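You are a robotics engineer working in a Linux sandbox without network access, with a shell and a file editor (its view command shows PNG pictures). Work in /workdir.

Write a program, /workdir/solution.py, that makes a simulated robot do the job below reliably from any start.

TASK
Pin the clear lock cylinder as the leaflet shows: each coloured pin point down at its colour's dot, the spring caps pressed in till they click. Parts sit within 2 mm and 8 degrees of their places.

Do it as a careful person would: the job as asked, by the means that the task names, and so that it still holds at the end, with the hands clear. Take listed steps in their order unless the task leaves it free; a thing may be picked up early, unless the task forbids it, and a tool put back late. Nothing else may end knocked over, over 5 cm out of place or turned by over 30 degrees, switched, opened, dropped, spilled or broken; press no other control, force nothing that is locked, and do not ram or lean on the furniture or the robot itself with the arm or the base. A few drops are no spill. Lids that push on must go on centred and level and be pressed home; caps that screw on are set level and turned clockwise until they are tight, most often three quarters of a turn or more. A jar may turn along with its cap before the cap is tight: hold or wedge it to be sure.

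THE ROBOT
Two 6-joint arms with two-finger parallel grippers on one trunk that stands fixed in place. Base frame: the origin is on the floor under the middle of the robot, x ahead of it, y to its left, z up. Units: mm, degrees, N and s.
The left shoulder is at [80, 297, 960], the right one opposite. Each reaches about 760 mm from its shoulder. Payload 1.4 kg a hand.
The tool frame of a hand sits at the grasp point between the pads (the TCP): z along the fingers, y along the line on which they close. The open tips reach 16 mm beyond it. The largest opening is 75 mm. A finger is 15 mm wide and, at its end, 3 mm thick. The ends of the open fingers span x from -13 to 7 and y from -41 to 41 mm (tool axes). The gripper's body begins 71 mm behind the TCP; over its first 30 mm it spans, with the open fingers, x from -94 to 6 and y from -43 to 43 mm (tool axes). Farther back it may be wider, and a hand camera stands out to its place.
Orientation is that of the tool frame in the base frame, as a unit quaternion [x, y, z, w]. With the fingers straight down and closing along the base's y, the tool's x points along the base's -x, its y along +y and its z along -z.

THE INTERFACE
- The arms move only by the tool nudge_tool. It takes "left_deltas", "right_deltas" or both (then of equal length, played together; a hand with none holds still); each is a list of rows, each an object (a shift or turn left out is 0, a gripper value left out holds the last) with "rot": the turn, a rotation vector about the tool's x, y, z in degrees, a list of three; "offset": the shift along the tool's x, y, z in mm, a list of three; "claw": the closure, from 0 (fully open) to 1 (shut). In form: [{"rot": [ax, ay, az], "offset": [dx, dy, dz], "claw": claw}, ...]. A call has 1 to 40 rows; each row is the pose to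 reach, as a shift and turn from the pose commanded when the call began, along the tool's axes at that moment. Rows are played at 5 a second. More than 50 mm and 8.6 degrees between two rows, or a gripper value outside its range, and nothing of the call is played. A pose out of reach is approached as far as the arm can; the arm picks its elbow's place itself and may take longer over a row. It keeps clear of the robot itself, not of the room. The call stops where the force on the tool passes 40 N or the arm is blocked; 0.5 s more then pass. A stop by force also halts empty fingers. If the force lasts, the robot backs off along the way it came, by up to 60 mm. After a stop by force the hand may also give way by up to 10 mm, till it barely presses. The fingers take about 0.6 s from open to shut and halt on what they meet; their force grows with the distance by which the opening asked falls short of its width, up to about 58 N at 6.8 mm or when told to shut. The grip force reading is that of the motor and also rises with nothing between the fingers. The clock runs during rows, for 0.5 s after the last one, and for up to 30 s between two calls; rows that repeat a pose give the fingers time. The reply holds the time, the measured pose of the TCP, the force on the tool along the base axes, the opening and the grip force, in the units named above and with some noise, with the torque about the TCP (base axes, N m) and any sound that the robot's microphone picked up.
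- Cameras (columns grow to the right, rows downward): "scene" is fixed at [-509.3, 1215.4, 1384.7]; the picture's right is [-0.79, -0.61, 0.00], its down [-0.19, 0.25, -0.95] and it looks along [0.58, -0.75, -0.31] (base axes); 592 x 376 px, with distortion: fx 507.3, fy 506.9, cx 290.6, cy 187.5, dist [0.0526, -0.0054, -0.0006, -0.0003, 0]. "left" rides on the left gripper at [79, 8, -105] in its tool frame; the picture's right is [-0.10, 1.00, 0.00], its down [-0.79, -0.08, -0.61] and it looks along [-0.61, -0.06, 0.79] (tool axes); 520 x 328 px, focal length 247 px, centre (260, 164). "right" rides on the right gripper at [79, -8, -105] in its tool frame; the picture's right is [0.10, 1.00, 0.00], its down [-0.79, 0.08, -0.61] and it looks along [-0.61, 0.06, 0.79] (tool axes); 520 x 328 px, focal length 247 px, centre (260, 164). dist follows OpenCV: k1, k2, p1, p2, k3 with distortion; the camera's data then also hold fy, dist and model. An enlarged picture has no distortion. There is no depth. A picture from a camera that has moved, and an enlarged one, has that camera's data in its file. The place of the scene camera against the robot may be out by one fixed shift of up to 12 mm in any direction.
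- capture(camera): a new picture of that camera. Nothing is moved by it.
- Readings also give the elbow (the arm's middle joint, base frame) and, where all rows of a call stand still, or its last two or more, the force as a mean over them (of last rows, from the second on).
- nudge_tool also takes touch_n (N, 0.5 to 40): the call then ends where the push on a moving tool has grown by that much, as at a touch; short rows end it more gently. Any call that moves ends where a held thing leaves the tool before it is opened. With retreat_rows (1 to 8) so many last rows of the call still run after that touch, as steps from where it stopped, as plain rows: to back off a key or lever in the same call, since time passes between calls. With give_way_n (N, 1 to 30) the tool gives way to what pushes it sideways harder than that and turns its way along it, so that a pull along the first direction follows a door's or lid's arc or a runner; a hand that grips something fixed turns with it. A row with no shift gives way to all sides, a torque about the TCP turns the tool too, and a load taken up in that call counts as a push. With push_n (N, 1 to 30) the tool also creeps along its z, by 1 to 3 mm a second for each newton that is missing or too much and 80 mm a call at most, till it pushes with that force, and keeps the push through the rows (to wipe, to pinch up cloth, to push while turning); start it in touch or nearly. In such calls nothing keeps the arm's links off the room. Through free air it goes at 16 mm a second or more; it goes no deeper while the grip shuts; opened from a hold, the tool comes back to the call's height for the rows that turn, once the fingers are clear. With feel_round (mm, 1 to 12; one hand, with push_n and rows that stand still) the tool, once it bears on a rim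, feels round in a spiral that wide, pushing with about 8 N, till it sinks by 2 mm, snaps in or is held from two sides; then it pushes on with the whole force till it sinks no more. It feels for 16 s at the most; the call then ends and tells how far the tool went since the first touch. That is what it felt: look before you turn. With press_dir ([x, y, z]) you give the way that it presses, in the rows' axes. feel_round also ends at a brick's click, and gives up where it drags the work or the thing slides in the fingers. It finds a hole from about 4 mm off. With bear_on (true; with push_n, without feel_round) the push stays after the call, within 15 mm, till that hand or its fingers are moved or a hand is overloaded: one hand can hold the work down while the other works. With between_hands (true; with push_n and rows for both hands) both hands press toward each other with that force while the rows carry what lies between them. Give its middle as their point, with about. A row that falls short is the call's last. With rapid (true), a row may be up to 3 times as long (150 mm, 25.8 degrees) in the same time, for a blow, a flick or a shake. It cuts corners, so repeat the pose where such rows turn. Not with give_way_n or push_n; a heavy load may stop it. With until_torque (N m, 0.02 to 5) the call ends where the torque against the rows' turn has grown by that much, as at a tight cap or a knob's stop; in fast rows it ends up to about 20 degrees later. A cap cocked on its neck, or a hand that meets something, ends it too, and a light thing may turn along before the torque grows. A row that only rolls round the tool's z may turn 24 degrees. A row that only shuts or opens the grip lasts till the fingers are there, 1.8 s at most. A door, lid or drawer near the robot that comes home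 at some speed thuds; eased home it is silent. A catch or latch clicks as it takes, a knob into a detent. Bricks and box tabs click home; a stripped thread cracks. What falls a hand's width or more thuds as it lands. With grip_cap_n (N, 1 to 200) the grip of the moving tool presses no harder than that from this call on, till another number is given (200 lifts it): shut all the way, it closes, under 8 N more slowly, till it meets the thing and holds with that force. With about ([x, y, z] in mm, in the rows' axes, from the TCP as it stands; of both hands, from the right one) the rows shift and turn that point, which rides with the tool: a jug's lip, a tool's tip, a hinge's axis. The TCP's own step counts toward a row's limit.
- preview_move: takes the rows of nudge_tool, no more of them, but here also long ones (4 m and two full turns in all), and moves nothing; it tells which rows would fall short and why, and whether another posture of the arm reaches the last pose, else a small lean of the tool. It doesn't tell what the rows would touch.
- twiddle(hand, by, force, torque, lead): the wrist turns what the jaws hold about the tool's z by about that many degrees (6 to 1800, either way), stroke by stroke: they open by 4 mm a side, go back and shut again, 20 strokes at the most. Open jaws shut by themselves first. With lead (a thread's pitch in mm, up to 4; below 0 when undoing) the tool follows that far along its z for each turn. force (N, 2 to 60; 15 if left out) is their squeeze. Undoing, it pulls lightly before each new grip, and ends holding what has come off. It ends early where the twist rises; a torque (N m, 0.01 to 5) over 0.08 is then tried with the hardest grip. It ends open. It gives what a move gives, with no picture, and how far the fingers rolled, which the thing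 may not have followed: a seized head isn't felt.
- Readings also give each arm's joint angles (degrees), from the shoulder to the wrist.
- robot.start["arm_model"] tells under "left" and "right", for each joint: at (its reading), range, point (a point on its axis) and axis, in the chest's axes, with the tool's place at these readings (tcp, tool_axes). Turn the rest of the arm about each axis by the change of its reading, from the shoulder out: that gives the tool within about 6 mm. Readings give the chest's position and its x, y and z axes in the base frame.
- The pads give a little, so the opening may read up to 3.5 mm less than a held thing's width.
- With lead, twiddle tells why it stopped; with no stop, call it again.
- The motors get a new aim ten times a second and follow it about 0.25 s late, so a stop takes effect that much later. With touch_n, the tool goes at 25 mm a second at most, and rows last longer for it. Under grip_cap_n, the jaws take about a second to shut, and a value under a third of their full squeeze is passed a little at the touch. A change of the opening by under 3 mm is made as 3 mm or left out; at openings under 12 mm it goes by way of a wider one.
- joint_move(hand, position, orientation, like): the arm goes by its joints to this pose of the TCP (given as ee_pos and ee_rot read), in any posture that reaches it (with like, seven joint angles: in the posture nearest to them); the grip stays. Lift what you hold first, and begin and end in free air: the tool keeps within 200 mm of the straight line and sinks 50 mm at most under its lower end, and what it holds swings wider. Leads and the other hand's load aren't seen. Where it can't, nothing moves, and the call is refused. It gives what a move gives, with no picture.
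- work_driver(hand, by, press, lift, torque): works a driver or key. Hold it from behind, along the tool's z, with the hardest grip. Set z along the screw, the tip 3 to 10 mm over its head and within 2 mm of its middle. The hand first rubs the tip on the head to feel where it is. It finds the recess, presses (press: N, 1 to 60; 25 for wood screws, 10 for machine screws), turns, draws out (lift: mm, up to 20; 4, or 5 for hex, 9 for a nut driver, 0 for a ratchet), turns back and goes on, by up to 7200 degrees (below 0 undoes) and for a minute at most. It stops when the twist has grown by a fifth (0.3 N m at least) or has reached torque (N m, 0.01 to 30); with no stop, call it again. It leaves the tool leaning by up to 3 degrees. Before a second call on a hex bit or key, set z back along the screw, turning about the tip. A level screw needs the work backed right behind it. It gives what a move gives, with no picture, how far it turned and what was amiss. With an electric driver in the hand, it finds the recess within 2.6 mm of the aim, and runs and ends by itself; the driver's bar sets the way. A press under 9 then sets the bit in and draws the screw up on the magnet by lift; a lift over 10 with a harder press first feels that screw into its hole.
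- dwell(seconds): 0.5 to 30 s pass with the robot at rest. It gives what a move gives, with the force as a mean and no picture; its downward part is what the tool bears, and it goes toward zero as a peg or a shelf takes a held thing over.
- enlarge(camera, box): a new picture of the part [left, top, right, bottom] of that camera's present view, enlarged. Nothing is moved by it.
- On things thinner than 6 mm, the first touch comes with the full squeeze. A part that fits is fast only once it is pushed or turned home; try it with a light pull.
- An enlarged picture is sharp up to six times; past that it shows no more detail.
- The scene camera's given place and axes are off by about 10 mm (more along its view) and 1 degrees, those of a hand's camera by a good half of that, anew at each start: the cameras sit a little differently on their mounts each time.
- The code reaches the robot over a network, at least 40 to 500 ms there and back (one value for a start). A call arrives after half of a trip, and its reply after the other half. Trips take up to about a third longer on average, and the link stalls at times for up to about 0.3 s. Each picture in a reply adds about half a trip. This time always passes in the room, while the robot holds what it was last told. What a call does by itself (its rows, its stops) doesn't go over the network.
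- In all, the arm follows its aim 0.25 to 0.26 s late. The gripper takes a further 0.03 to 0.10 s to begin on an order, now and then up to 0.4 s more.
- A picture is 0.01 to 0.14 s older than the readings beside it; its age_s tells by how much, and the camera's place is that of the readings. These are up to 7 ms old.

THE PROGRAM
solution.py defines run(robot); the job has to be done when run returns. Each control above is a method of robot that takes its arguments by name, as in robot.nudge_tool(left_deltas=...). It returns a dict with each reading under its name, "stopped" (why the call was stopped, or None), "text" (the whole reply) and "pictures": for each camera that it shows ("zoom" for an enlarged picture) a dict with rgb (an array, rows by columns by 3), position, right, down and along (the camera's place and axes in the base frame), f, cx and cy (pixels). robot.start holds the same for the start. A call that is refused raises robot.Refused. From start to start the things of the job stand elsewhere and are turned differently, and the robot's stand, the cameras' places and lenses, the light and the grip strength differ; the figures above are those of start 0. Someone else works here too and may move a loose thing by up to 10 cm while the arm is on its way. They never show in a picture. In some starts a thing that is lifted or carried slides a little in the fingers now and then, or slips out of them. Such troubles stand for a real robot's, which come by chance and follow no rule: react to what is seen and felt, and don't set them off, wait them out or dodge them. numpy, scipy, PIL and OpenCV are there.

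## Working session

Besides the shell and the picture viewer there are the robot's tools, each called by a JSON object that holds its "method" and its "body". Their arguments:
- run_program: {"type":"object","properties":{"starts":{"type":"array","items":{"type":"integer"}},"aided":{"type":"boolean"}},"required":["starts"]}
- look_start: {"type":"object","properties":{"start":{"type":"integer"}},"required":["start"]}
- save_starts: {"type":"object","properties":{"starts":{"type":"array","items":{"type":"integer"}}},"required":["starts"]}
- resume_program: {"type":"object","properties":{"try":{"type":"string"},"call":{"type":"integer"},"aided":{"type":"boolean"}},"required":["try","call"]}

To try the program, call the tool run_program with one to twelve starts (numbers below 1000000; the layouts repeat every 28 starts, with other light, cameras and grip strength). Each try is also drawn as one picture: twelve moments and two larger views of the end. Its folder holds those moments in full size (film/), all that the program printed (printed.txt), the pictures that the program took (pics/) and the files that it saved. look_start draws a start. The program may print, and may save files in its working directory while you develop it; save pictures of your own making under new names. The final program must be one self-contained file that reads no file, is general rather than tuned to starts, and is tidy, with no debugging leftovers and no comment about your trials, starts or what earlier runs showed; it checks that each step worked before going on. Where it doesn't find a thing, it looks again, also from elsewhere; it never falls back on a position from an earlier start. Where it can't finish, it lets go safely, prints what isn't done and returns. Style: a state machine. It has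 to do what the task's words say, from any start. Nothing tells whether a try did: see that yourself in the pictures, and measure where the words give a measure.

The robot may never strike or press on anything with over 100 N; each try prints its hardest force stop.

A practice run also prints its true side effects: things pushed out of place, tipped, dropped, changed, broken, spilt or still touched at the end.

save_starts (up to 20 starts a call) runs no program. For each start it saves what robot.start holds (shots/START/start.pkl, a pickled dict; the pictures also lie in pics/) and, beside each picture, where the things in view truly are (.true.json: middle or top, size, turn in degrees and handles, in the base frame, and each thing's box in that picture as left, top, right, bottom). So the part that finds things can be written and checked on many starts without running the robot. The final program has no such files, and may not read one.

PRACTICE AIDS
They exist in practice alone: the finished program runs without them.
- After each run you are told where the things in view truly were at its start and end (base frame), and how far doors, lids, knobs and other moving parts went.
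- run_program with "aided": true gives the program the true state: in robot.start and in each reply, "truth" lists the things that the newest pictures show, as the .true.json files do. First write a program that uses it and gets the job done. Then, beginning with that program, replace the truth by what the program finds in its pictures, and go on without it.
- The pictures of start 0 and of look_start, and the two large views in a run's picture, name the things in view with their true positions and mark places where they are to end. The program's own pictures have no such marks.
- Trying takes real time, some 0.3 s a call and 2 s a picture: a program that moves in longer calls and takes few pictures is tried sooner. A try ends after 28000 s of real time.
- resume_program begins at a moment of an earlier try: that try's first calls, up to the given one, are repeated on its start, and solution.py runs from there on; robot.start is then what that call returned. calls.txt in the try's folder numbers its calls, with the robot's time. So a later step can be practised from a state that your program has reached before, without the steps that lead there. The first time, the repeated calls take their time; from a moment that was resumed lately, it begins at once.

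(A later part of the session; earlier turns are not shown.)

```bash
cd /workdir && cat src/g_plan.py
```

```text
# ---------------------------------------------------------------- choosing grips and viewpoints

Grip = collections.namedtuple('Grip', 'frame width cost')
Stand = collections.namedtuple('Stand', 'cost tool gap')
Plan = collections.namedtuple('Plan', 'cost arm grip pick site')
EASY, HOPELESS = 14, 70                     # costs of plans


def pinch(axes, on_part, on_pads):
    """The tool's pose that brings a point between the pads to a point of the part."""
    return pose(axes, np.subtract(on_part, axes @ on_pads))


@functools.cache
def grips(kind):
    """The ways to hold a part, as tool poses in its frame."""
    found, level = [], ALONG_BORE.T
    if kind == 'core':
        for tilt, lean in itertools.product(range(0, 60, 10), range(-40, 41, 8)):
            cost = abs(tilt - 35) / 20 + abs(lean) / 20
            found += [Grip(pinch(level @ attitude(way, tilt, lean), z * EZ, (-3, 0, 2)), width, cost + extra)
                      for way, z, width, extra in ((90, 140, 56, 1), (90, 144, 56, 3),
                                                   (90, 85, 49.4, 0), (-90, 75, 49.4, 0))]
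    elif kind == 'key':
        found += [Grip(pinch(level @ attitude(90, tilt), BOW - 4 * EZ, (-3, 0, 2)), 2 * KEY_HALF,
                       abs(tilt - 35) / 20) for tilt in range(20, 61, 5)]
        for slant, tilt, deep in itertools.product((30, 35, 40), range(15, 55, 5), (8, 10)):
            axes = level @ attitude(0, tilt, slant)
            shoulder = ((0, 12.3, KEY_SHOULDER) - BOW) @ axes[:, 1]
            found.append(Grip(pinch(axes, BOW + (shoulder - BOW_R) / 2 * axes[:, 1], (0, 0, deep)),
                              shoulder + BOW_R, deep / 2 + abs(tilt - 25) / 20))
    else:
        top, width = PROFILES[kind][-1][0], 2 * PROFILES[kind][-2][1]
        ways = [(tilt, 0, top - down, width, (5 - min(down, 5))**2 / 5 + abs(tilt - 25) / 25)
                for tilt in range(-110, 151, 5) for down in (1, 3, 5, 8)[:4 - (kind == 'cap')]]
        ways += [(0, lean, top / 2, top, 3) for lean in (-90, 90)]
        if kind == 'cap':
            ways += [(side * tilt, 0, z, 10.2, 2) for side in (-1, 1) for tilt in (70, 90, 110) for z in (7, 12)]
        else:
            ways += [(tilt, lean, top - 3, width + 4, abs(lean) / 2)
                     for tilt in range(30, 61, 5) for lean in (-40, -30, -20, 20, 30, 40)]
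        found += [Grip(pinch(attitude(0, tilt, lean), z * EZ, (1, 0, 9 + shallow)), across, cost + shallow)
                  for tilt, lean, z, across, cost in ways for shallow in (0, 2, 4)]
    return found


SPINS = np.array([pose(turn([0, 0, a])) for a in range(0, 360, 10)])


class Site:
    """Where a part is taken or let go: its poses there (one will do), and the way in and out."""

    def __init__(self, name, frames, approach, costs=0, chamber=None):
        self.name, self.frames, self.approach = name, np.array(frames), np.array(approach)
        self.costs, self.chamber = np.array(costs), chamber
        self.stands = {}

    def tools(self, arm, holds):
        """The tool's poses, and what they cost, for each of a stack of holds on the part."""
        tools, costs = self.frames @ holds[:, None], self.costs
        if self.name == 'chamber':
            sink = sink_of(holds)[:, None]
            tools[..., 2, 3] -= sink
            costs = costs + np.where(sink > 5, (10 - sink)**2 / 3, np.inf)
        return tools, costs + posture_cost(arm, tools, self.approach)

    def stand(self, arm, grip, rods):
        """The best pose and opening of the hand here, for one grip."""
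        key = arm, grip.frame.tobytes()
        if key not in self.stands:
            (tools,), (costs,) = self.tools(arm, grip.frame[None])
            self.stands[key] = best_stand(tools, costs, self.approach, grip.width, rods)
        return self.stands[key]


def mouth_of(chamber):
    return Lock.to_kit((LOCK_X, CHAMBERS[chamber], LOCK_TOP))


def seat_of(kind, short=0):
    """The pose of core or key when it is so many millimetres short of home."""
    return Lock.frame @ pose(ALONG_BORE, SEATED[kind] - short * EY)


def chamber_site(k):
    return Site('chamber', shifted(SPINS, mouth_of(k)), 24 * EZ, chamber=k)


def bore_site(kind):
    return Site('bore', [seat_of(kind, short) for short in (6, 14)],
                (TRAVEL[kind] + 8) * seat_of(kind)[:3, 2], (0, 1))


def site_of(part):
    """The place where a part is; a driver may be taken by either end."""
    if not part.small:
        return Site('mat', [part.frame], 45 * EZ)
    ways = [part] + [part.reversed()] * (part.kind == 'driver')
    return Site('mat', np.vstack([way.frame @ SPINS for way in ways]), 30 * EZ)


def free_places(kind, rods, count, rng):
    """Poses in which a part could lie on the mat with room all round it, its grips facing up."""
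    spots = rng.uniform((BOARD[0] + 45, BOARD[2] + 45, 0), (BOARD[1] - 45, BOARD[3] - 45, 0), (3000, 3))
    middles, axes = resting(kind, spots, rng.uniform(-np.pi, np.pi, len(spots)), 1)
    length, radius = PROFILES[kind][-1]
    line = middles[:, None] + np.linspace(-.5, .5, 7)[:, None] * length * axes[:, None]
    line[..., 2] = MAT_Z + radius + 8
    room = clearance(np.dstack([line, np.zeros(line.shape[:2])]), rods, FIXTURES[:-1], far=50)
    free = (room > radius + 12) & (terrain(line) == MAT_Z).all(1)
    frames = np.array([Part.at(kind, *place).frame for place in zip(middles[free], axes[free][:count])])
    return frames.reshape(-1, 4, 4) @ pose(turn(-90 * EZ * (kind != 'core')))


def refuge(kind, rods, rng):
    """Where a held part can be put down: the key in its stand, any other on the mat."""
    if kind == 'key':
        return Site('mat', [pose(ALONG_BORE, STOWED[kind])], 45 * EZ)
    frames = free_places(kind, rods, 200 if kind == 'core' else 30, rng)
    if kind != 'core':
        upright = [pose(at=(*frame[:2, 3], MAT_Z)) for frame in frames]
        frames = np.vstack([frame @ SPINS[::3] for frame in (*frames, *upright)])
    return Site('mat', frames, 40 * EZ)


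def reach_of(grip):
    """How far a small part that stands upright reaches below the fingers."""
    balls = carried(grip, hand_balls(0)[:16])
    return (balls[..., 2] - balls[..., 3]).min(-1)


def sink_of(grip):
    """How deep into a hole the part is taken before it is let go."""
    return np.minimum(reach_of(grip) - 1.5, 10)


def posture_cost(arm, tools, approach):
    """For a stack of poses, each reached by a straight approach: infinite where out of reach."""
    cost = 0
    for share in (0, 1):
        q = arm.solve(shifted(tools, share * approach))
        room = np.minimum(joint_room(q), np.nan_to_num(q[..., 2] - 22) / 2)
        cost = cost + np.where(room > 3, np.maximum(14 - room, 0)**2 / 30
                               + (q[..., 4] / 40)**2 + (q[..., 5] / 90)**2, np.inf)
    for tool in arm.shunned:
        alike = np.interp((tools * tool)[..., :3, :3].sum((-1, -2)), (2.7, 3), (0, 1))
        cost = cost + 10 * alike * (norm((tools - tool)[..., :3, 3]) < 45)
    return cost


def backed(tools, height):
    """Poses drawn back upward in the pads' own plane, so that the fingers clear what is between them."""
    tools = tools.copy()
    tools[..., :3, 3] += height * unit(EZ - tools[..., 2:3, 1] * tools[..., :3, 1])
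    return tools


def opened(tools, by):
    """Poses raised so that the lower finger, opened by so much, is no lower than when shut."""
    tools = tools.copy()
    tools[..., 2, 3] += by / 2 * np.abs(tools[..., 2, 1])
    return tools


def best_stand(tools, costs, approach, width, rods):
    """The cheapest of the tool's poses once crowding is counted, with the opening to use."""
    hopeful = np.argsort(costs)[:min(40, np.isfinite(costs).sum())]
    best = Stand(np.inf, None, None)
    for spare, extra in ((10, 0), (6, 3)) if width else ((0, 0),):
        if len(hopeful) and costs.min() + extra < best.cost:
            gap, there = min(width + spare, FULL_GAP), opened(tools[hopeful], spare * (width < 45))
            sweep = np.array([shifted(there, share * approach) for share in (0, .3, 1)]
                             + [backed(there, share * approach[2]) for share in (.4, 1)])
            room = clearance(carried(sweep, hand_balls(gap)), rods, far=6).min(0)
            total = costs[hopeful] + extra + np.interp(room, (-.81, -.8, .5, 1.5, 3, 5), (1e9, 40, 13, 6, 2, 0))
            if total.min() < min(best.cost, 1e3):
                best = Stand(total.min(), tools[hopeful[total.argmin()]], gap)
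    return best


def best_plan(arms, kind, source, target, rods, limit):
    """The cheapest way to take a part from site to site, if there is one under the limit."""
    options, best = grips(kind), None
    holds, own = np.array([grip.frame for grip in options]), np.array([grip.cost for grip in options])
    first, second = (np.array([site.tools(arm, holds)[1].min(1) for arm in arms]) for site in (source, target))
    least = own + first + second
    for which, k in zip(*np.unravel_index(np.argsort(least, None), least.shape)):
        if least[which, k] >= limit - .5:
            break
        arm, grip = arms[which], options[k]
        pick = source.stand(arm, grip, rods)
        if grip.cost + pick.cost + second[which, k] < limit:
            cost = grip.cost + pick.cost + target.stand(arm, grip, rods).cost
            if cost < limit:
                best, limit = Plan(cost, arm, grip, pick, target), cost
    return best


def relay_plan(arms, kind, source, target, rods, limit, rng):
    """A plan to lay a part down where it can be taken better; its cost is that of both legs."""
    best = None
    for attempt in range(40):
        stops = Site('mat', free_places(kind, rods, 4 + 80 // (1 + attempt), rng), source.approach)
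        onward = best_plan([arms[attempt % 2]], kind, stops, target, rods, min(limit, 25))
        if onward:
            stop = site_of(Part(kind, onward.pick.tool @ inv(onward.grip.frame)))
            first = best_plan(arms, kind, source, stop, rods, limit - onward.cost)
            if first:
                limit = first.cost + onward.cost
                best = first._replace(cost=limit)
        if best and best.cost < 3 * attempt + 12:
            break
    return best


def best_touch(arms, point, way, rods):
    """An arm, a tool pose and a point of the shut fingers with which to press on a point."""
    if way[2]:
        pad, choices = (1.7, 0, FINGER_TIP), itertools.product(range(-60, 61, 10), range(-10, 50, 5), [0])
    else:
        pad, choices = (-1, 4, 8), itertools.product((-15, 0, 15), range(0, 55, 5), range(0, 30, 5))
    choices = np.array(list(choices))
    tools = np.array([pinch(attitude(*choice), point, pad) for choice in choices])
    stands = {arm: best_stand(tools, posture_cost(arm, tools, -15 * way) + np.abs(choices) @ (.02, .06, .05),
                              -15 * way, 0, rods) for arm in arms}
    arm = min(arms, key=lambda arm: stands[arm].cost + 3 * (arm is not arms[0]))
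    if stands[arm].tool is None:
        raise Trouble('no hand can press there')
    return arm, stands[arm].tool, np.array(pad)


@functools.cache
def glances():
    """Tool axes, each with a direction in the picture's free half and a share of the distance."""
    draws = np.random.default_rng(0).uniform((-170, -30, -45, -.6, -.42, .9),
                                             (170, 80, 45, .6, -.2, 1.5), (5000, 6))
    return (np.array([attitude(*draw[:3]) for draw in draws]),
            unit(np.c_[draws[:, 3:5], np.ones(len(draws))]), draws[:, 5])


def viewpoint(arm, point, distance, fault, rods, room=18):
    """Joint readings from which the camera sees a point; fault(eyes) rates the camera's places."""
    axes, sights, shares = glances()
    eyes = point - np.einsum('nij,nj->ni', axes @ arm.lens[:3, :3], sights) * shares[:, None] * distance
    tools = np.tile(np.eye(4), (len(axes), 1, 1))
    tools[:, :3, :3], tools[:, :3, 3] = axes, eyes - axes @ arm.lens[:3, 3]
    q = arm.solve(tools)
    cost = fault(eyes) + 20 * shares + np.abs(q - arm.q).max(1) / 12 + (q[:, 4] / 25)**2
    fit = (joint_room(q) > 5) & (q[:, 2] > 35) & (q[:, 2] < 150) & (tools[:, 2, 3] > 70)
    order = np.nonzero(fit)[0][np.argsort(cost[fit])]
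    for some in np.array_split(order, 1 + len(order) // 40) if len(order) else []:
        free = clearance(carried(tools[some], hand_balls(arm.gap)), rods, far=room + 1) > room
        if free.any():
            return q[some[free.argmax()]]
    raise Trouble(f'the {arm.name} camera finds no place to look from')


def vantages(arms, spots, weights, count, rng):
    """Arms and joint readings from which, taken together, the spots are seen best from above."""
    options = []
    for arm in arms:
        draws = rng.uniform((-140, -30, -20, -230, -480), (140, 15, 20, 50, 480), (2500, 5))
        tools = np.array([pose(attitude(*draw[:3]), (*draw[3:], 180)) for draw in draws])
        q = arm.solve(tools)
        view = copy.deepcopy(arm.wide)
        view.hide([apply(inv(arm.lens), hull) for hull in hand_hulls(0, 4)])
        for k in np.nonzero((joint_room(q) > 5) & (q[:, 2] > 40) & (q[:, 2] < 140))[0]:
            view.camera = tools[k] @ arm.lens
            seen = view.shows(view.project(spots), 15) & ~screened(spots, view.eye, [RACK_BLOCK])
            options.append((arm, q[k], view.eye, seen * unit(view.eye - spots)[:, 2]**4))
    chosen = []
    for _ in range(count):
        best = max(options, key=lambda option: weights @ option[3])
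        weights = weights * (1 - .6 * best[3])
        options = [option for option in options if norm(option[2] - best[2]) > 90]
        chosen.append(best)
    return [option[:2] for option in sorted(chosen, key=lambda o: (o[0].name, o[1][5] > 0, o[2][1]))]
```

```bash
cd /workdir && cat src/h_job.py
```

```text
# ---------------------------------------------------------------- the job

KIT = collections.Counter(core=1, key=1, driver=6, cap=6, **dict.fromkeys(PIN_LENGTH, 1))
BENCH_MIDDLE = np.array([-50, 100, 0])
MOST_SETBACKS = 30


class Job:
    """The state machine. Each state is a method that returns the next one."""

    def __init__(self, robot):
        self.robot = robot
        self.arms = [Arm(robot, 'left'), Arm(robot, 'right')]
        self.arms[0].other, self.arms[1].other = self.arms[::-1]
        self.rng = np.random.default_rng(1)
        self.loose = []                             # parts whose places are known, not yet fitted
        self.seated = {}                            # core and key, once they are in
        self.stacks = [[] for _ in CHAMBERS]        # what each chamber holds
        self.clicked = set()                        # chambers whose caps are home
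        self.dots = None                            # each chamber's colour
        self.last_seen = None                       # where a part went missing
        self.ghosts = []                            # parts that were not where they seemed to be
        self.pending = None                         # the state that a setback must not skip
        self.arm = self.part = self.plan = self.site = self.goal = self.gap = None
        self.layer = self.tries = self.setbacks = 0

    # ---- getting about

    def parts(self):
        return self.loose + [part.moved(Lock.frame) for part in sum(self.stacks, [*self.seated.values()])]

    def rods(self, but=None):
        return (rods_of(part for part in self.parts() if part is not but)
                + body_rods(*[arm.root[:3, 3] for arm in self.arms]))

    def go(self, arm, q, gap=None):
        """Takes an arm to other joint readings by a free way, the other arm resting at home."""
        if joint_room(q) < -2:
            raise Trouble(f'the {arm.name} hand cannot reach')
        if q is not arm.home:
            self.park(arm.other)
        self.arm = arm
        rods = self.rods() + [(ball[:3], EZ, ball[3], ball[3] + 10) for ball in arm.other.balls()]
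        balls = np.vstack([hand_balls(width) for width in {arm.gap, arm.gap if gap is None else gap}])
        if arm.held:
            balls = np.vstack([balls, carried(arm.held.frame, arm.held.balls())])

        def room(path):
            return clearance(np.array([np.vstack([carried(arm.tool(at), balls), link_balls(arm.root, at)])
                                       for at in path]), rods)

        if not arm.travel(*arm.route(q, room), gap=gap):
            raise Trouble(f'the {arm.name} arm was stopped on its way')

    def park(self, arm):
        if np.abs(arm.q - arm.home).max() > 5:
            self.go(arm, arm.home)

    def peer(self, point, sight, distance):
        """Brings the camera that suits best to look at a point along a direction."""
        def fault(eyes):
            return 100 * norm(unit(point - eyes) - unit(sight))

        places = [(arm, viewpoint(arm, point, distance, fault, self.rods())) for arm in self.arms]
        arm, q = min(places, key=lambda place: fault(apply(place[0].tool(place[1]), place[0].lens[:3, 3]))
                     + 20 * (place[0] is not self.arm))
        self.go(arm, q)
        return arm

    def watch(self, arm, *sights):
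        """Close-ups, each given as (point, span), with the hand's place corrected by them."""
        views = [arm.snap(), *[arm.close_up(point, span) for point, span in sights]]
        arm.locate(views, self.rods() + (arm.load().rods() if arm.held else []))
        return views[1:]

    # ---- finding the kit and the hands' true places

    def find_kit(self, arm):
        ahead = -25 * arm.side
        if arm.other.in_kit is not None:
            ahead = heading(apply(arm.other.shoulder @ inv(arm.other.root), (-90, 40, 0)) - arm.shoulder[:3, 3])
        for posture, sweep in itertools.product(((22, 88, 76), (5, 100, 72), (30, 70, 70)), (0, -15, 15)):
            arm.travel(np.array([ahead + sweep * arm.side, *posture, 0, 0]))
            view = arm.snap()
            view.camera = shifted(arm.shoulder @ forward(arm.q) @ arm.mount, -BENCH_HEIGHT * EZ)
            camera = find_kit(view)
            if camera is not None:
                arm.in_kit = shifted(arm.shoulder, camera[:3, 3] - view.eye - BENCH_HEIGHT * EZ)
                x, information, *_ = fit_camera([view], camera, np.diag([1, 1, 1, .2, .2, .2])**2)
                arm.learn(camera @ twist(x), information)
                return
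        raise Trouble(f'the {arm.name} camera does not find the kit')

    def calibrate(self, arm):
        """Looks at the kit from ever more different postures, then at the fingers."""
        rng, matched = np.random.default_rng(0), 0
        for _ in range(20000):
            target = rng.uniform((-120, 100 * arm.side, MAT_Z), (0, 160 + 100 * arm.side, MAT_Z))
            axes = attitude(rng.uniform(-100, 100), rng.uniform(-25, 25), rng.normal() * 12)
            sight, lens = axes @ (-.45, 0, .89), axes @ arm.mount[:3, 3]
            distance = (rng.uniform(180, 215) + lens[2] - MAT_Z) / sight[2]
            q = arm.solve(pose(axes, target + sight * distance - lens))
            if joint_room(q) > 2 and q[2] < 135 and abs(q[4]) < 40 and np.abs(q - arm.q).max() < 25 + 20 * matched:
                arm.travel(q)
                matched += arm.locate([arm.snap()])
                if matched >= 7:
                    arm.learn_fingers()
                    if arm.knows_fingers:
                        return
        raise Trouble(f'the {arm.name} hand cannot be calibrated')

    def wake(self):
        for arm in self.arms:
            arm.anchor()
            arm.travel(arm.home, gap=0)
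        for arm in self.arms:
            if not arm.knows_fingers:
                self.find_kit(arm)
                self.calibrate(arm)
                arm.travel(arm.home, gap=0)
        return self.survey

    # ---- finding the parts

    def overlook(self, count, middle, spread):
        """Views down on the bench, most of them round a place."""
        spots = bench_spots(30)
        weights = 1 / (1 + (norm(spots[:, :2] - middle[:2]) / spread)**4)
        views = []
        for arm, q in vantages(self.arms, spots, weights, count, self.rng):
            self.go(arm, q, gap=0)
            views.append(arm.panorama())
            arm.locate(views[-1:], self.rods())
        return views

    def missing(self):
        return KIT - collections.Counter(part.kind for part in self.parts())

    def survey(self):
        """Looks for the missing parts: first where one was last seen, then all over the bench."""
        rounds, views = [(11, BENCH_MIDDLE, 400, .2)], []
        if self.last_seen is not None:
            rounds[:0] = [(3, self.last_seen, 80, .33), (3, self.last_seen, 160, .3)]
        self.last_seen = None
        for count, middle, spread, least in rounds:
            if not self.missing():
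                break
            views += self.overlook(count, middle, spread)
            candidates = [(score - .08 * sum(overlap(part, ghost) for ghost in self.ghosts), part)
                          for score, part in Search(views).candidates(self.missing(), middle, 1.7 * spread)]
            self.loose += [refit(part, views, 1)[0]
                           for part in select(candidates, self.missing(), self.parts(), least)]
        return self.choose if self.dots else self.read_dots

    def read_dots(self):
        middle, views = Lock.to_kit([DOT_X, np.mean(CHAMBERS), DOT_Z]), []
        for sight in ((1, 0, -.8), (1, .6, -1.5), (1, -.6, -.5)):
            views += self.watch(self.peer(middle, sight, 230), (middle, 90))
            order, margin = dot_colours(views)
            if margin > .25:
                self.dots = order
                return self.choose
        raise Trouble('the dots cannot be read')

    # ---- taking a part

    def kind_for(self, chamber):
        return (self.dots[chamber], 'driver', 'cap')[self.layer]

    def due(self):
        """The kinds and sites of which one is to be done next, by the leaflet's order."""
        for kind in ('core', 'key'):
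            if kind not in self.seated:
                return [(kind, bore_site(kind))]
        self.layer = min(*map(len, self.stacks), 2)
        return [(self.kind_for(k), chamber_site(k))
                for k, stack in enumerate(self.stacks) if len(stack) == self.layer]

    def choose(self):
        """Settles on a part and a plan for it: straight to its site, or by way of a better place."""
        due, options = self.due(), []
        self.pending, self.tries = None, 0
        if not due or self.setbacks >= MOST_SETBACKS:
            return self.finish
        for part in sorted(self.loose, key=lambda part: (part.axis[2] > .9) == (part.kind == 'cap')):
            sites = sorted((site for kind, site in due if kind == part.kind),
                           key=lambda site: abs(site.frames[0, 1, 3] - part.middle[1]))
            source = site_of(part)
            for site in sites[:1] + sites[1:][-1:]:
                plan = best_plan(self.arms, part.kind, source, site, self.rods(part), HOPELESS)
                options.append((plan.cost if plan else HOPELESS, plan, part, source, site))
                if options[-1][0] < EASY:
                    self.part, self.plan = part, plan
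                    return self.approach
        for cost, plan, part, source, site in sorted(options, key=lambda option: option[0]):
            if cost > EASY + 8:
                plan = relay_plan(self.arms, part.kind, source, site, self.rods(part),
                                  cost - 2 if plan else 2 * cost, self.rng) or plan
            if plan:
                self.part, self.plan = part, plan
                return self.approach
        if 'key' in self.seated:
            self.pending = self.inspect
        raise Trouble(f'no {due[0][0]} is found within reach')

    def approach(self):
        """Brings the open fingers over the part and makes sure of how it lies."""
        arm, part, pick = self.plan.arm, self.part, self.plan.pick
        self.go(arm, arm.solve(backed(pick.tool, site_of(part).approach[2])), pick.gap)
        found = confirm(part, self.watch(arm, *sights_of(part)), self.rods(part))
        if found is None:
            self.loose.remove(part)
            self.ghosts.append(part)
            self.last_seen = part.middle
            raise Trouble(f'the {part.kind} is not where it was seen')
        change = found.frame @ inv(part.frame)
        if part.small:
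            change = pose(swing(part.axis, found.axis), found.middle) @ pose(at=-part.middle)
        much = norm(found.middle - part.middle) > 4 or norm(turn_of(change)) > 10
        part.frame, self.goal = found.frame, change @ pick.tool
        if much:
            raise Trouble(f'the {part.kind} lies otherwise than was thought')
        return self.grasp

    def grasp(self):
        arm, part, grip = self.arm, self.part, self.plan.grip
        around = opened(self.goal, (self.plan.pick.gap - grip.width) * part.small)
        if not arm.glide(around, 6) or arm.miss(around, 9 * EZ)[2] < -5:
            raise Trouble(f'the fingers cannot get down to the {part.kind}')
        arm.trim(around, 9 * EZ, (1, 1, 1), 2)
        if around[2, 3] > self.goal[2, 3] + .7:
            arm.glide(self.goal)
        held = Part(part.kind, inv(arm.tool()) @ self.goal @ inv(grip.frame))
        arm.grip(0)
        if not max(grip.width - 7, 2) < arm.gap < grip.width + 2:
            arm.grip(self.plan.pick.gap)
            raise Trouble(f'the fingers missed the {part.kind}')
        self.loose.remove(part)
        arm.held, self.site = squared(held), self.plan.site
        arm.glide(shifted(self.goal, site_of(part).approach), 6)
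        return self.carry

    def gauge(self):
        """Finds how the held part sits in the fingers, and by how much that has changed."""
        arm, before = self.arm, self.arm.held
        if self.site.name == 'chamber':
            self.watch(arm, (mouth_of(self.site.chamber), 70))
        else:
            self.watch(arm)
        views = [arm.close_up(*sight) for sight in sights_of(arm.load())]
        found = fit_in_hand(before, arm.tool(), views)
        if found is None and self.site.name != 'mat':
            raise Trouble(f'the {before.kind} is not seen in the fingers')
        arm.held = found or before
        return angle(arm.held.axis, before.axis) + norm(arm.held.middle - before.middle)

    def carry(self):
        """Takes the held part to where its way into the site begins."""
        arm, site = self.arm, self.site
        for _ in range(3):
            stand = site.stand(arm, self.plan.grip._replace(frame=inv(arm.held.frame)), self.rods())
            if stand.tool is None:
                raise Trouble(f'the {arm.held.kind} cannot be put in place as it is held')
            self.goal, self.gap = stand.tool @ arm.held.frame, stand.gap
            self.go(arm, arm.solve(shifted(stand.tool, site.approach)))
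            if self.gauge() < 8:
                break
        return dict(bore=self.slide_in, chamber=self.drop_in, mat=self.lay_down)[site.name]

    # ---- letting it go where it belongs

    def let_go(self, clear):
        """Opens the fingers and takes the hand to a pose clear of the part."""
        self.arm.held = None
        self.arm.grip(self.gap)
        self.arm.glide(clear, 6)

    def fitted(self, check):
        """Notes that a part has gone in, and which state is to make sure of it."""
        self.pending, self.ghosts = check, []
        for arm in self.arms:
            arm.shunned, arm.sounds = [], ''

    def lay_down(self):
        arm = self.arm
        tool = self.goal @ inv(arm.held.frame)
        arm.glide(shifted(tool, 3 * EZ), 6)
        arm.trim(shifted(tool, 2 * EZ), arm.held.middle, (3, 3, 1.5), 1.5, 3)
        arm.glide(shifted(tool, -.5 * EZ), 1)
        self.loose.insert(0, Part(arm.held.kind, self.goal))
        self.let_go(backed(arm.tool(), self.site.approach[2]))
        return self.choose

    def slide_in(self):
        """Feels the core into the housing, or the key into the core, and slides it along."""
        arm, kind = self.arm, self.arm.held.kind
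        way, last = TRAVEL[kind], (inv(seat_of(kind)) @ self.goal)[2, 3]
        inward = Lock.frame[:3, 1]

        def short():
            return apply(inv(seat_of(kind)), arm.load().tip)[2]

        def tool(back):
            return seat_of(kind, back) @ inv(arm.held.frame)

        def feel(rest, push, sideways):
            toward = unit(arm.miss(tool(short()), nose)[:3])
            arm.lean(rest, nose, sweeping(push * inward, sideways * toward))

        for _ in range(5):
            nose = apply(arm.held.frame, NOSE[kind])
            arm.trim(tool(way + 4), nose, (.7, 1.5, .8), .8, 4)
            arm.glide(tool(way - 2), 3)
            rest = arm.aim
            for sideways in (1.2, 1.6, 2, 2.4):
                if short() > way - 4:
                    feel(rest, 1.2, sideways)
            stalls = 0 if short() < way - 3 else 3
            while stalls < 3 and short() > last + 4:
                before = short()
                arm.glide(tool(max(before - 20, last)), 5, push=arm.give(arm.q, nose, 1.5 * inward))
                if short() > before - 3:
                    feel(arm.aim, 2 + stalls, 2)
                stalls = stalls + 1 if short() > before - 3 else 0
            if stalls < 3 or short() < last + 25:
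                break
            arm.glide(tool(way + 12), 5)
            self.gauge()
        else:
            raise Trouble(f'the {kind} does not go in')
        arm.glide(arm.tool(), 5)
        self.seated[kind] = arm.load().moved(inv(Lock.frame))
        self.fitted(self.check_seat)
        self.let_go(arm.tool() @ pose(at=-55 * EZ))
        return self.push_home

    def push_home(self):
        """Pushes with the shut fingers on the end of the core, or of the key once that is in."""
        kind, part = list(self.seated.items())[-1]
        end, inward = Lock.to_kit(apply(part.frame, BUTT[kind])), Lock.frame[:3, 1]
        arm, tool, pad = best_touch([self.arm, self.arm.other], end, inward, rods_of(self.loose))
        self.go(arm, arm.solve(shifted(tool, -18 * inward)), gap=0)
        short = SEATED[kind][1] - part.tip[1]
        arm.glide(shifted(tool, (short - 2) * inward), 4, push=arm.give(arm.q, pad, inward))
        arm.lean(arm.aim, pad, (1 + .2 * min(self.tries, 3)) * np.r_[0:6, 5, 5, 3, 0][:, None] * inward)
        arm.glide(shifted(arm.tool(), -15 * inward), 5)
        self.seated = {kind: Part(kind, pose(ALONG_BORE, SEATED[kind])) for kind in self.seated}
        self.tries += 1
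        return self.check_seat

    def check_seat(self):
        """Looks how far core and key are in."""
        def fit(guess, shift):
            return guess.fit(views, np.diag([.3, .5, 2 * shift, .1, .1, 3])**2)

        kind, last = list(self.seated.items())[-1]
        front = Lock.to_kit([LOCK_X, LOCK_FRONT - 20 + last.tip[1] - SEATED[kind][1], BORE_Z])
        views = self.watch(self.peer(front, (1, .8, -1), 190), (front, 100))
        for part in self.seated.values():
            short = SEATED[part.kind][1] - part.tip[1]
            guesses = [Part(part.kind, seat_of(part.kind, short + more)) for more in (0, *range(-8, 50, 8))]
            found, share = best_fit(guesses[0], fit, guesses[1:], .6)
            if share > .35:
                part.frame = inv(Lock.frame) @ found.frame
        if share <= .35:
            self.last_seen, self.pending = Lock.to_kit(self.seated.pop(kind).middle), None
            raise Trouble(f'the {kind} is not seen in the lock')
        if all(abs(part.tip[1] - SEATED[part.kind][1]) < .9 + .3 * self.tries for part in self.seated.values()):
            return self.choose
        if self.tries > 3:
            self.pending = self.push_home
            raise Trouble(f'the {kind} does not go home')
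        return self.push_home

    def drop_in(self):
        """Feels a pin or cap into its chamber's mouth, and lets it go there."""
        arm, chamber = self.arm, self.site.chamber
        out = unit((mouth_of(chamber) - arm.root[:3, 3]) * (1, 1, 0))

        def height():
            return arm.load().tip[2] - LOCK_TOP

        def astray():
            return norm((arm.load().tip - mouth_of(chamber))[:2]) > 7

        def tool(above):
            return pose(self.goal[:3, :3], mouth_of(chamber) + above * EZ + offset * out) @ inv(arm.held.frame)

        for offset in (-1, -2.5, .5, -1, -4, 2):
            arm.glide(tool(4), 4)
            arm.trim(tool(3), arm.held.tip, (.8, .8, 2), 1.5, 3)
            arm.glide(tool(-3), 2)
            for k in range(2):
                if height() > -5 and not astray():
                    share = np.linspace(0, 1, 13)[:, None]
                    round_about = (5 * np.cos(2 * np.pi * share) * out
                                   + 2.5 * np.sin(2 * np.pi * share) * np.cross(EZ, out))
                    arm.lean(arm.solve(tool(-1)), arm.held.tip, (k + .3 + share) / 3.3 * round_about - 3.5 * EZ)
            if height() < -3.6 and not astray():
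                arm.glide(tool(-sink_of(inv(arm.held.frame))), 3)
                if height() < -4:
                    break
            arm.glide(shifted(arm.tool(), (3 - min(height(), 0)) * EZ), 4)
            arm.glide(tool(10), 4)
            if self.gauge() > 8:
                return self.carry
        else:
            raise Trouble(f'the {arm.held.kind} does not go into its chamber')
        self.stacks[chamber].append(in_chamber(arm.held.kind, chamber))
        self.fitted(self.inspect)
        self.let_go(backed(arm.tool(), 25))
        if self.unpressed():
            return self.press
        return self.inspect if len(set(map(len, self.stacks))) == 1 else self.choose

    def unpressed(self):
        return [k for k, stack in enumerate(self.stacks) if len(stack) == 3 and k not in self.clicked]

    def press(self):
        """Presses a cap with the shut fingertips, ever harder, till it clicks."""
        chamber = self.unpressed()[0]
        cap = self.stacks[chamber][-1]
        top = Lock.to_kit(cap.tip + (cap.length + 1) * EZ)
        arm, tool, pad = best_touch([self.arm, self.arm.other], top, -EZ, rods_of(self.loose))
        self.go(arm, arm.solve(shifted(tool, 15 * EZ)), gap=0)
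        self.watch(arm, (top, 60))
        arm.glide(shifted(tool, 4 * EZ), 4)
        arm.trim(shifted(tool, 3 * EZ), pad, (1, 1, 2), 2)
        arm.glide(shifted(tool, -EZ), 2)
        for force in range(8, 33, 4):
            arm.lean(arm.solve(tool), pad, -np.arange(force - 3 if force > 8 else 1, force + 1)[:, None] * EZ)
            if 'snap' in arm.sounds or arm.miss(tool, pad)[2] > 7:
                break
        arm.lean(arm.q, pad, -np.linspace(force, 0, 6)[:, None] * EZ)
        arm.glide(shifted(tool, 20 * EZ))
        self.tries += 1
        if 'snap' not in arm.sounds:
            raise Trouble('a cap did not click')
        self.clicked.add(chamber)
        self.fitted(self.inspect)
        return self.inspect if len(set(map(len, self.stacks))) == 1 else self.choose

    def inspect(self):
        """Looks through the housing's side which chambers hold their part of the layer in work."""
        parts = [in_chamber(self.kind_for(k), k) for k in range(len(CHAMBERS))]
        middle, seen = Lock.to_kit(LOCK_MIDDLE + (95, 105, 125)[self.layer] * EZ), set(self.clicked)
        for sight in ((1, 0, -.6), (1, .4, -.5), (1, -.4, -.7)):
            views = self.watch(self.peer(middle, sight, 220), (middle + 27 * EY, 70), (middle - 27 * EY, 70))
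            seen |= {k for k, part in enumerate(parts) if seen_in_lock(part, views)}
            if seen >= {k for k, stack in enumerate(self.stacks) if len(stack) > self.layer}:
                break
        for k, stack in enumerate(self.stacks):
            stack[self.layer:] = [parts[k]] * (k in seen)
        return self.press if self.unpressed() and self.tries < 3 else self.survey

    # ---- when something goes wrong, and the end

    def recover(self):
        """Gets the hand clear, and what it holds laid down, and goes on from what is known."""
        arm, tired = self.arm, self.setbacks >= MOST_SETBACKS
        if arm is None:
            return self.finish if tired else self.wake
        arm.shunned.append(arm.tool())
        if arm.held:
            if arm.held.kind != 'key' or tired:
                self.site = refuge(arm.held.kind, self.rods(), self.rng)
            return self.carry
        if arm.lost:
            part, arm.lost = arm.lost, None
            self.last_seen = part.middle
            if self.site.name == 'chamber' and norm(part.tip - mouth_of(self.site.chamber)) < 30:
                self.pending = self.inspect
            if self.site.name == 'bore' and norm(part.tip - seat_of(part.kind)[:3, 3]) < TRAVEL[part.kind] - 10:
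                self.seated[part.kind], self.pending = part.moved(inv(Lock.frame)), self.check_seat
        arm.travel(*arm.risen(arm.q, 40))
        return self.finish if tired else self.pending or self.survey

    def finish(self):
        for arm in self.arms:
            if self.arm is None:
                arm.travel(arm.home)
            else:
                self.park(arm)

    def report(self):
        left = [f'the {kind} is not in' for kind in ('core', 'key') if kind not in self.seated]
        for k, stack in enumerate(self.stacks):
            if k not in self.clicked:
                lacks = ('its key pin', 'its driver pin', 'its spring cap', 'the click of its cap')[len(stack)]
                left.append(f'chamber {k + 1} lacks {lacks}')
        print('Not done: ' + '; '.join(left) if left else 'The cylinder is pinned.')

    def run(self, state):
        while state:
            try:
                state = state()
            except (Trouble, self.robot.Refused) as trouble:
                print('Setback:', trouble)
                self.setbacks += 1
                state = self.recover if self.setbacks < MOST_SETBACKS + 5 else None
        self.report()
```

```bash
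cd /workdir && cat src/dev.py ex/full.py my/b.sh my/ed.py my/s.sh my/o.sh my/mock.py my/lib.py; ls my runs
```

```text
# ---- development harness (not part of the final program)
import sys as _sys, pickle as _pk, time as _tm, os as _os, traceback as _tb
np.set_printoptions(precision=2,suppress=True,linewidth=220)
cv2.setNumThreads(1)
class Rec:
    def __init__(s,robot):
        s._r=robot;s.start=robot.start;s.Refused=robot.Refused;s.n=0;s.truth=robot.start.get('truth');s._f=open('log.pk','wb');s.t=0;s.views=[];s.TR={};s._v=open('views.pk','wb')
        _pk.dump(('start',{},robot.start),s._f)
    def __getattr__(s,name):
        if name.startswith('_'): raise AttributeError(name)
        def f(**k):
            s.n+=1
            try: r=getattr(s._r,name)(**k)
            except s.Refused as e: print('#%d REFUSED'%s.n,name,e);raise
            s.truth=r.get('truth',s.truth);s.t=r.get('time',s.t)
            for t in r.get('truth') or []: s.TR[t['name'],tuple(t['centre'])]=dict(t,n=s.n)
            _pk.dump((name,k,{**r,'pictures':{}}),s._f)
            if name!='preview_move' and (r['stopped'] or 'short by' in r['text']): print('#%d STOP'%s.n,r['stopped'],[l for l in r['text'].split('\n') if 'short' in l])
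            for l in r['text'].split('\n'):
                if 'sound' in l or 'heard' in l: print('#%d'%s.n,l)
            return r
        return f
def dev(main):
    def run(robot):
        out=_sys.stdout;_sys.stdout=open('out.txt','w',buffering=1);t=_tm.time();global R;R=Rec(robot)
        try: main(R)
        except Exception: _tb.print_exc(file=_sys.stdout);print('CRASH',_tb.format_exc()[-80:],file=out)
        while R.views: _flush()
        print('calls',R.n,'real %.0f cpu %.0f'%(_tm.time()-t,_tm.process_time()));R._f.close();_sys.stdout=out
    return run
def D(*a): print('#%d'%R.n,*[round(float(x),2) if isinstance(x,(float,np.floating)) else x for x in a])
def save(name,obj): _pk.dump(obj,open(name+'.pkl','wb'))
def vd(v): return dict(v.__dict__)
def _st(a): return {k:(vd(v) if k=='wide' else (v.kind,v.frame) if k=='held' and v else v) for k,v in a.__dict__.items() if k not in('robot','other')}
def ckpt(name,arms,extra=None): save('ck_'+name,([_st(a) for a in arms],extra,R.n));D('CKPT',name)
def restore(path):
    st,extra,R.n=_pk.load(open(path,'rb'));arms=[]
    for d in st:
        a=Arm.__new__(Arm);a.__dict__.update(d);a.robot=R;w=View.__new__(View);w.__dict__.update(d['wide']);a.wide=w;a.__dict__.pop('droop',None);a.held=None if d['held'] is None else Part(*d['held']);a.note(a.reply);arms.append(a)
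    arms[0].other,arms[1].other=arms[::-1]
    return arms,extra
def draw(name,views,parts):
    ims=[]
    for v in views:
        im=v.rgb[:,:,::-1].copy()
        for p in parts:
            P=apply(p.frame,p.edges(apply(inv(p.frame),v.eye))[:,0]);px=v.project(P)
            for q in px[v.shows(px)]: cv2.circle(im,tuple(np.rint(q*16).astype(int).tolist()),10,(0,255,0),-1,cv2.LINE_AA,4)
        ims.append(im[::-1,::-1])
    cv2.imwrite('d_%03d_%s.jpg'%(R.n,name),np.hstack(ims))
_vo=Arm.view_of
def _view_of(self,picture):
    v=_vo(self,picture);R.views.append((R.n,self.name,self.gap,v))
    while len(R.views)>8: _flush()
    return v
def _flush():
    n,name,gap,v=R.views.pop(0);d=vd(v);d.update(n=n,arm=name,gap=gap,rgb=cv2.imencode('.png',v.rgb,[cv2.IMWRITE_PNG_COMPRESSION,1])[1],free=cv2.imencode('.png',v.free)[1]);_pk.dump(d,R._v);R._v.flush()
Arm.view_of=_view_of
_loc=Arm.locate
def _locate(self,*a,**k):
    b=self.tool();ok=_loc(self,*a,**k);D('  loc',self.name,'OK' if ok else 'FAIL',self.match,-self.miss(b,(0,0,10))[:3].round(1),'lock',np.r_[(Lock.to_kit(LOCK_MIDDLE)-LOCK_MIDDLE)[:2],turn_of(Lock.frame)[2]].round(1));return ok
Arm.locate=_locate
# ---- job logging and checkpoints
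import io as _io
class _P(_pk.Pickler):
    def persistent_id(s,o):
        if isinstance(o,Rec): return 'R'
        if isinstance(o,type) and globals().get(o.__name__) is o and o.__name__ in('Arm','View','Part','Site','Grip','Stand','Plan','Job'): return o.__name__
class _U(_pk.Unpickler):
    def persistent_load(s,i): return globals().get(i)
def jload(path):
    j,n,name,Lock.frame=_U(open(path,'rb')).load()
    return j,n,name
def resume(d,n):
    import glob
    j,R.n,name=jload(sorted(glob.glob('/workdir/runs/%s/ck/%04d_*'%(d,n)))[0]);D('RESUMED',d,name);return j,getattr(j,name)
def _pd(p): return '%s(%.1f,%.1f,%.1f %s)'%(p.kind,*p.middle,'h%d t%d'%(heading(p.axis),angle(p.axis,EZ)) if p.small else turn_of(p.frame[:3,:3]@ALONG_BORE.T).round(1))
def _state(name):
    f=getattr(Job,name)
    def g(self):
        _os.makedirs('ck',exist_ok=True);R.k=R.__dict__.get('k',0)+1
        with open('ck/%04d_%03d_%s'%(R.n,R.k,name),'wb') as o: _P(o).dump((self,R.n,name,Lock.frame))
        D('==',name,'t=%.0f'%R.t);r=f(self)
        if name=='choose' and r==self.approach:
            p=self.plan;D('PLAN',_pd(self.part),p.arm.name,p.site.name,p.site.chamber,'cost',p.cost,p.grip.cost,p.pick.cost,'w',p.grip.width,p.pick.gap,'z',p.grip.frame[:3,2].round(2),p.arm.solve(p.pick.tool).round())
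        if name=='survey': D('LOOSE',dict(self.missing()),' '.join(map(_pd,self.loose)))
        if name=='read_dots': D(self.dots)
        return r
    g.__name__=name;setattr(Job,name,g)
for _n in 'wake survey read_dots choose approach grasp carry lay_down slide_in push_home check_seat drop_in press inspect recover finish straighten tamp shove'.split():
    if hasattr(Job,_n): _state(_n)
_bf=best_fit
def best_fit(part,fit,guesses,good):
    S=[]
    def f(*a):
        r=fit(*a);S.append(r[1]);return r
    p,sh=_bf(part,f,guesses,good);D('  fit',sh,'(%.2f %d)'%(S[0],len(S)),_pd(p),'d',(p.middle-part.middle).round(1),turn_of(inv(part.frame)@p.frame).round(1));return p,sh
_sil=seen_in_lock
def seen_in_lock(part,views):
    f=Part.fit;S=[]
    def g(*a,**k):
        r=f(*a,**k);S.append(r);return r
    Part.fit=g;r=_sil(part,views);Part.fit=f;D('  inlock',r,S[0][1],_pd(S[0][0]));return r
_cf=confirm
def confirm(part,views,rods):
    p=_cf(part,views,rods);draw('pre_'+part.kind+('' if p else '_FAIL'),views,[p or part])
    if p and p.small: D('  discord',discord(views,p.kind,p.middle[None],p.axis))
    return p
_fh=fit_in_hand
def fit_in_hand(held,tool,views):
    p=_fh(held,tool,views);draw('hand_'+held.kind+('' if p else '_FAIL'),views,[Part(held.kind,tool@(p or held).frame)]);return p
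def _mv(name):
    f=getattr(Arm,name)
    def g(self,*a,**k):
        r=f(self,*a,**k)
        if self.knows_fingers:
            if self.held: p=self.load();w=('tip',p.tip.round(1),(np.degrees(p.axis[:2]) if p.small else turn_of(p.frame[:3,:3]@ALONG_BORE.T)).round(1))
            else: w=('pad',apply(self.tool(),(0,0,12)).round(1))
            if name in('trim','glide') and not self.held: w+=('miss',self.miss(a[0],(0,0,12)).round(1))
            D('   ',name,*w,'F',self.reply[self.name+'_ft_force'],'gap',self.gap)
        return r
    setattr(Arm,name,g)
for _n in('glide','trim','lean','grip'): _mv(_n)
_dc=dot_colours
def dot_colours(v):
    r=_dc(v);D('dots',r);return r
_sel=select
def select(c,wanted,known,least):
    r=_sel(c,wanted,known,least);D('SELECT',dict(wanted),least,' '.join('%s%d'%(p.kind[:3],100*s) for s,p in sorted(c,key=lambda e:-e[0]) if p in r));return r
MOST_SETBACKS=6
@dev
def run(robot):
    j=Job(robot);j.run(j.wake)
#!/bin/bash
# b.sh ex/file.py ... : builds a development solution.py
cd /workdir
( for f in src/[a-h]_*.py src/dev.py "$@"; do cat $f; echo; echo; done ) > solution.py && python3 -m py_compile solution.py
def ed(f,*pairs):
    f='/workdir/src/'+f if '/' not in f else f
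    s=open(f).read()
    for a,b in zip(pairs[::2],pairs[1::2]):
        if isinstance(a,tuple):
            i=s.index(a[0]);j=len(s) if a[1] is None else s.index(a[1],i);s=s[:i]+b+s[j:]
        else:
            assert s.count(a)==1,(f,s.count(a),a)
            s=s.replace(a,b)
    open(f,'w').write(s)
#!/bin/bash
for d in /workdir/runs/$1_start*; do echo "== $(basename $d) $(tail -1 $d/out.txt)"; awk '/^#[0-9]+/{n=$1} /Setback|Not done|pinned|STOP|REFUSED|Error|heard: [^s]/{print n, substr($0,1,150)}' $d/out.txt; done
#!/bin/bash
# o.sh run from to [width]
awk -v a=$2 -v b=$3 '/^#[0-9]+/{n=substr($1,2)+0} n>=a&&n<=b' /workdir/runs/$1/out.txt | cut -c1-${4:-170} | sed 's/  */ /g'
# dry run of the state machine with perfect moves and stubbed vision
exec(open('/workdir/my/lib.py').read())
cv2.setNumThreads(1)
import traceback
def play(self,aims,gap=None,**o):
    N[0]+=1;self.aim=aims[-1];self.q=np.array(aims[-1]);self.lag=np.zeros(6);self.friction=np.full(6,.01)
    assert np.isfinite(aims).all()
    self.sounds="snap"
    if gap is not None: self.gap=max(gap,J.plan.grip.width-1.5) if ST[0]=='grasp' else gap
    return True
Arm.play=play;Arm.anchor=lambda s:None;Arm.locate=lambda *a,**k:True
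Arm.snap=Arm.panorama=lambda s:V[0];Arm.close_up=lambda s,*a:V[0]
Arm.lean=lambda s,r,p,f:s.glide(shifted(s.tool(),3*unit(f[-1])));Arm.give=lambda s,*a:np.zeros(6)
Part.fit=lambda s,*a,**k:(Part(s.kind,s.frame),.9)
def discord(*a): return np.zeros(1)
def dot_colours(v): return tuple('green purple orange red yellow blue'.split()),1
def seen_in_lock(part,views): return True
for k in map(int,sys.argv[1:]):
    arms,P=world(k);V,_=survey(k);t0=time.time();N=[0];ST=[''];out=[]
    J=Job(arms[0].robot);J.arms=arms;J.loose=P;J.arm=arms[1]
    for a in arms: a.lost=None;a.shunned=[];a.sounds=""
    s=J.read_dots
    while s:
        ST[0]=s.__name__
        try:
            s=s()
            if ST[0]=='choose' and s==J.approach and (J.plan.cost>20 or J.plan.site.name=='mat'): p=J.part;out.append('%s(%d,%d h%d t%d):%s%.0fw%d%s'%(p.kind,*p.middle[:2],heading(p.axis),angle(p.axis,EZ),J.plan.arm.name[0],J.plan.cost,J.plan.grip.width,'>' if J.plan.site.name=='mat' else ''))
        except Trouble as t:
            out.append('[%s: %s]'%(ST[0],t));J.setbacks+=1;s=J.recover if J.setbacks<3 else None
        if len(out)>15: break
    print(k,'%.0fs'%(time.time()-t0),N,len(J.clicked),' | '.join(out),flush=True)
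import sys,os,pickle,glob,json,time
sys.path.insert(0,'/workdir/my')
from mont import mont
for _f in sorted(glob.glob('/workdir/src/[a-h]_*.py')):
    exec(compile(open(_f).read(),_f,'exec'))
np.set_printoptions(precision=2,suppress=True,linewidth=220)
def mkview(d):
    v=View.__new__(View);v.__dict__.update(d);return v
def load(p): return pickle.load(open(p,'rb'))
def canvas(v,s=2): return cv2.resize(v.rgb[:,:,::-1].copy(),None,fx=s,fy=s,interpolation=cv2.INTER_CUBIC)
def dots(im,px,s=2,col=(0,255,0),r=1):
    for p in px:
        if np.abs(p).max()<1e4: cv2.circle(im,tuple(np.rint(((p+.5)*s-.5)*16).astype(int).tolist()),int(r*16),col,-1,cv2.LINE_AA,4)
def show(ims,cols,name='a'): cv2.imwrite('/workdir/my/%s.png'%name,mont(ims,cols))
def logs(d):
    f=open(d+'/log.pk','rb');o=[]
    while True:
        try:o.append(pickle.load(f))
        except Exception:return o
def ortho(views,o,u,w,ur,wr,s=4,step=10,gam=1):
    U,W=np.meshgrid(np.arange(ur[0],ur[1],1/s),np.arange(wr[1],wr[0],-1/s));P=np.array(o)+U[...,None]*u+W[...,None]*w
    im=np.zeros((*U.shape,3),np.uint8)
    for v in views:
        px=v.project(P);m=v.shows(px,0);im[m]=sample(v.rgb,px)[m][:,::-1]
    im=(255*(im/255.)**gam).astype(np.uint8)
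    for a in range(-500,500,step):
        for b in range(-500,500,step):
            if ur[0]<=a<ur[1] and wr[0]<b<=wr[1]: cv2.drawMarker(im,(int((a-ur[0])*s),int((wr[1]-b)*s)),(255,255,0),0,4)
        if ur[0]<=a<ur[1]: cv2.putText(im,str(a),(int((a-ur[0])*s)-8,10),0,.33,(255,100,0))
        if wr[0]<a<=wr[1]: cv2.putText(im,str(a),(0,int((wr[1]-a)*s)+3),0,.33,(255,100,0))
    return im
def overlay(v,parts,s=1,r=.7):
    im=canvas(v,s)
    for p in parts:
        rows=p.edges(apply(inv(p.frame),v.eye));P=apply(p.frame,rows[:,0]);P=P[~behind(P,v.eye,SCREENS)];dots(im,v.project(P),s,r=r)
    return im
def moves(d):
    Lg=logs(d);rb=type('R',(),dict(start=Lg[0][2]));A={n:Arm(rb,n) for n in('left','right')};out=dict(left=[],right=[])
    for i,(name,k,r) in enumerate(Lg):
        if name=='joint_move': a=A[k['hand']];a.aim=a.q;a.note(r)
        if name=='nudge_tool':
            for h,a in A.items():
                if h+'_deltas' in k:
                    aims=np.array([a.aim]+[inverse(forward(a.aim)@pose(turn(w['rot']),w['offset'])) for w in k[h+'_deltas']]);q0=a.q;a.aim=aims[-1];a.note(r)
                    out[h].append(dict(n=i,aims=aims,q0=q0,q=a.q,r=r))
    return out
def getarms(path):
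    st,extra,n=load(path);arms=[]
    for d in st:
        a=Arm.__new__(Arm);a.__dict__.update(d);a.wide=mkview(d['wide']);a.__dict__.pop('droop',None);a.sounds='';a.shunned=[];a.held=None if d['held'] is None else Part(*d['held']);a.note(a.reply);arms.append(a)
    arms[0].other,arms[1].other=arms[::-1]
    for a in arms: a.robot=type('R',(),dict(start=load('/workdir/shots/0/start.pkl')))
    return arms,extra
def views(d,lo=0,hi=1e9):
    f=open(d+'/views.pk','rb');o=[]
    while True:
        try:x=pickle.load(f)
        except Exception:return o
        if x['n']>hi: return o
        if x['n']>=lo: x['rgb']=cv2.imdecode(x['rgb'],1);x['free']=cv2.imdecode(x['free'],0);o.append(mkview(x))
def survey(k):
    d='/workdir/sur/%d'%k
    c='/workdir/sur/c%d.pkl'%k
    if not os.path.exists(c):
        pickle.dump([v.__dict__ for v in views(d) if v.size[0]>1000],open(c,'wb'))
    V=[mkview(x) for x in load(c)]
    return V,truth(k)
def truth(k):
    T={}
    for t in load('/workdir/sur/%d/ck_sur.pkl'%k)[1]: T[t['name'],tuple(t['centre'])]=t
    for f in glob.glob('/workdir/shots/%d/pics/*.true.json'%k)+glob.glob('/workdir/shots/%d/*.true.json'%k):
        J=json.load(open(f));J=J if isinstance(J,list) else J.get('things',[])
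        for t in J:
            if 'centre' in t and not any(t['name']==n and norm(np.subtract(c,t['centre']))<4 for n,c in T): T[t['name'],tuple(t['centre'])]=t
    T=list(T.values());key=[t for t in T if 'giant' in t['name']][0]
    o=np.array([key['centre'][0]-82,key['centre'][1]+181,740])
    kind=lambda n:{'cylinder':'core','giant':'key','spring':'cap'}.get(n.split()[0],n.split()[0])
    return [dict(t,at=np.array(t['centre'])-o,kind=kind(t['name'])) for t in T]
def crop(v,P,span=50,n=100):
    w=unit(P-v.eye);r=unit(np.cross(w,EZ) if abs(w[2])<.999 else EX);d=np.cross(w,r)
    g=(np.arange(n)-n/2+.5)*span/n;G=P+g[None,:,None]*r+g[:,None,None]*d
    return sample(v.rgb,v.project(G))[:,:,::-1].copy()
def world(k):
    arms,_=getarms('/workdir/sur/%d/ck_sur.pkl'%k)
    P=[Part(kind,f) for s,kind,f in load('/workdir/sur/w%d.pkl'%k)]
    if k==11:
        P=[p for p in P if norm(p.middle-(-171,62,12))>5]+[Part.at('cap',(-163,58,15),unit([-.75,.5,-.41]))]
    return arms,P
class _U(pickle.Unpickler):
    def persistent_load(s,i): return globals().get(i)
def jl(run,n,name=''):
    j,n,name,Lock.frame=_U(open(sorted(glob.glob('/workdir/runs/%s/ck/%04d_*%s'%(run,n,name)))[0],'rb')).load();return j
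def cks(run): return [(int(os.path.basename(f)[:4]),os.path.basename(f)[9:],f) for f in sorted(glob.glob('/workdir/runs/%s/ck/*'%run))]
def jf(f):
    j,n,name,Lock.frame=_U(open(f,'rb')).load();return j
def overlay(v,parts,s=1,r=.7):
    im=canvas(v,s)
    for p in parts:
        rows=p.edges(apply(inv(p.frame),v.eye));P=apply(p.frame,rows[:,0]);px=v.project(P[~screened(P,v.eye)]);dots(im,px[v.shows(px)],s,r=r)
    return im
my:
G.pkl
G4.pkl
T.pkl
T3.pkl
T4.pkl
a.png
b.png
b.sh
ba.py
ba2.py
ba3.py
ba4.py
ba5.py
ba6.py
body.pkl
c.png
capR.pkl
capfit.py
capfit2.py
capfit3.py
capfit4.py
coll.py
cu.pkl
dh.py
ed.py
fc.py
ff.py
fs.py
fw.py
jf.py
kf.py
lib.py
links.py
m.py
m_left_0.png
m_left_18.png
m_left_27.png
m_left_9.png
m_right_0.png
m_right_18.png
m_right_27.png
m_right_9.png
m_scene_0.png
m_scene_18.png
m_scene_27.png
m_scene_9.png
mock.py
mont.py
o.sh
o1.txt
o2.txt
pe.py
pe0.txt
pe1.txt
reach.py
reach2.py
rough.py
s.sh
src_030
st.py
t.py
tab.py
tf.py
ti.py
tp.py
why.py
why2.py

runs:
002_start1
004_start3
005_start3
006_start3
007_start4
007_start9
008_start3
009_start3
010_start4
010_start9
011_start12
011_start14
011_start17
011_start21
012_start20
012_start3
013_start20
014_start20
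014_start5
015_start20
016_start20
017_start20
018_start20
019_start20
020_start20
021_start20
022_start20
023_start20
024_start0
024_start1
024_start11
024_start6
025_start0
025_start1
025_start10
025_start11
025_start2
025_start3
025_start4
025_start5
025_start6
025_start7
025_start8
025_start9
026_start12
026_start13
026_start14
026_start15
026_start16
026_start17
026_start18
026_start19
026_start20
026_start21
026_start22
026_start23
027_start24
027_start25
027_start26
027_start27
028_start12
028_start13
029_start12
029_start13
029_start2
029_start8
030_start12
030_start13
030_start2
030_start8
031_start12
032_start10
032_start12
032_start13
032_start18
032_start4
032_start6
033_start10
```

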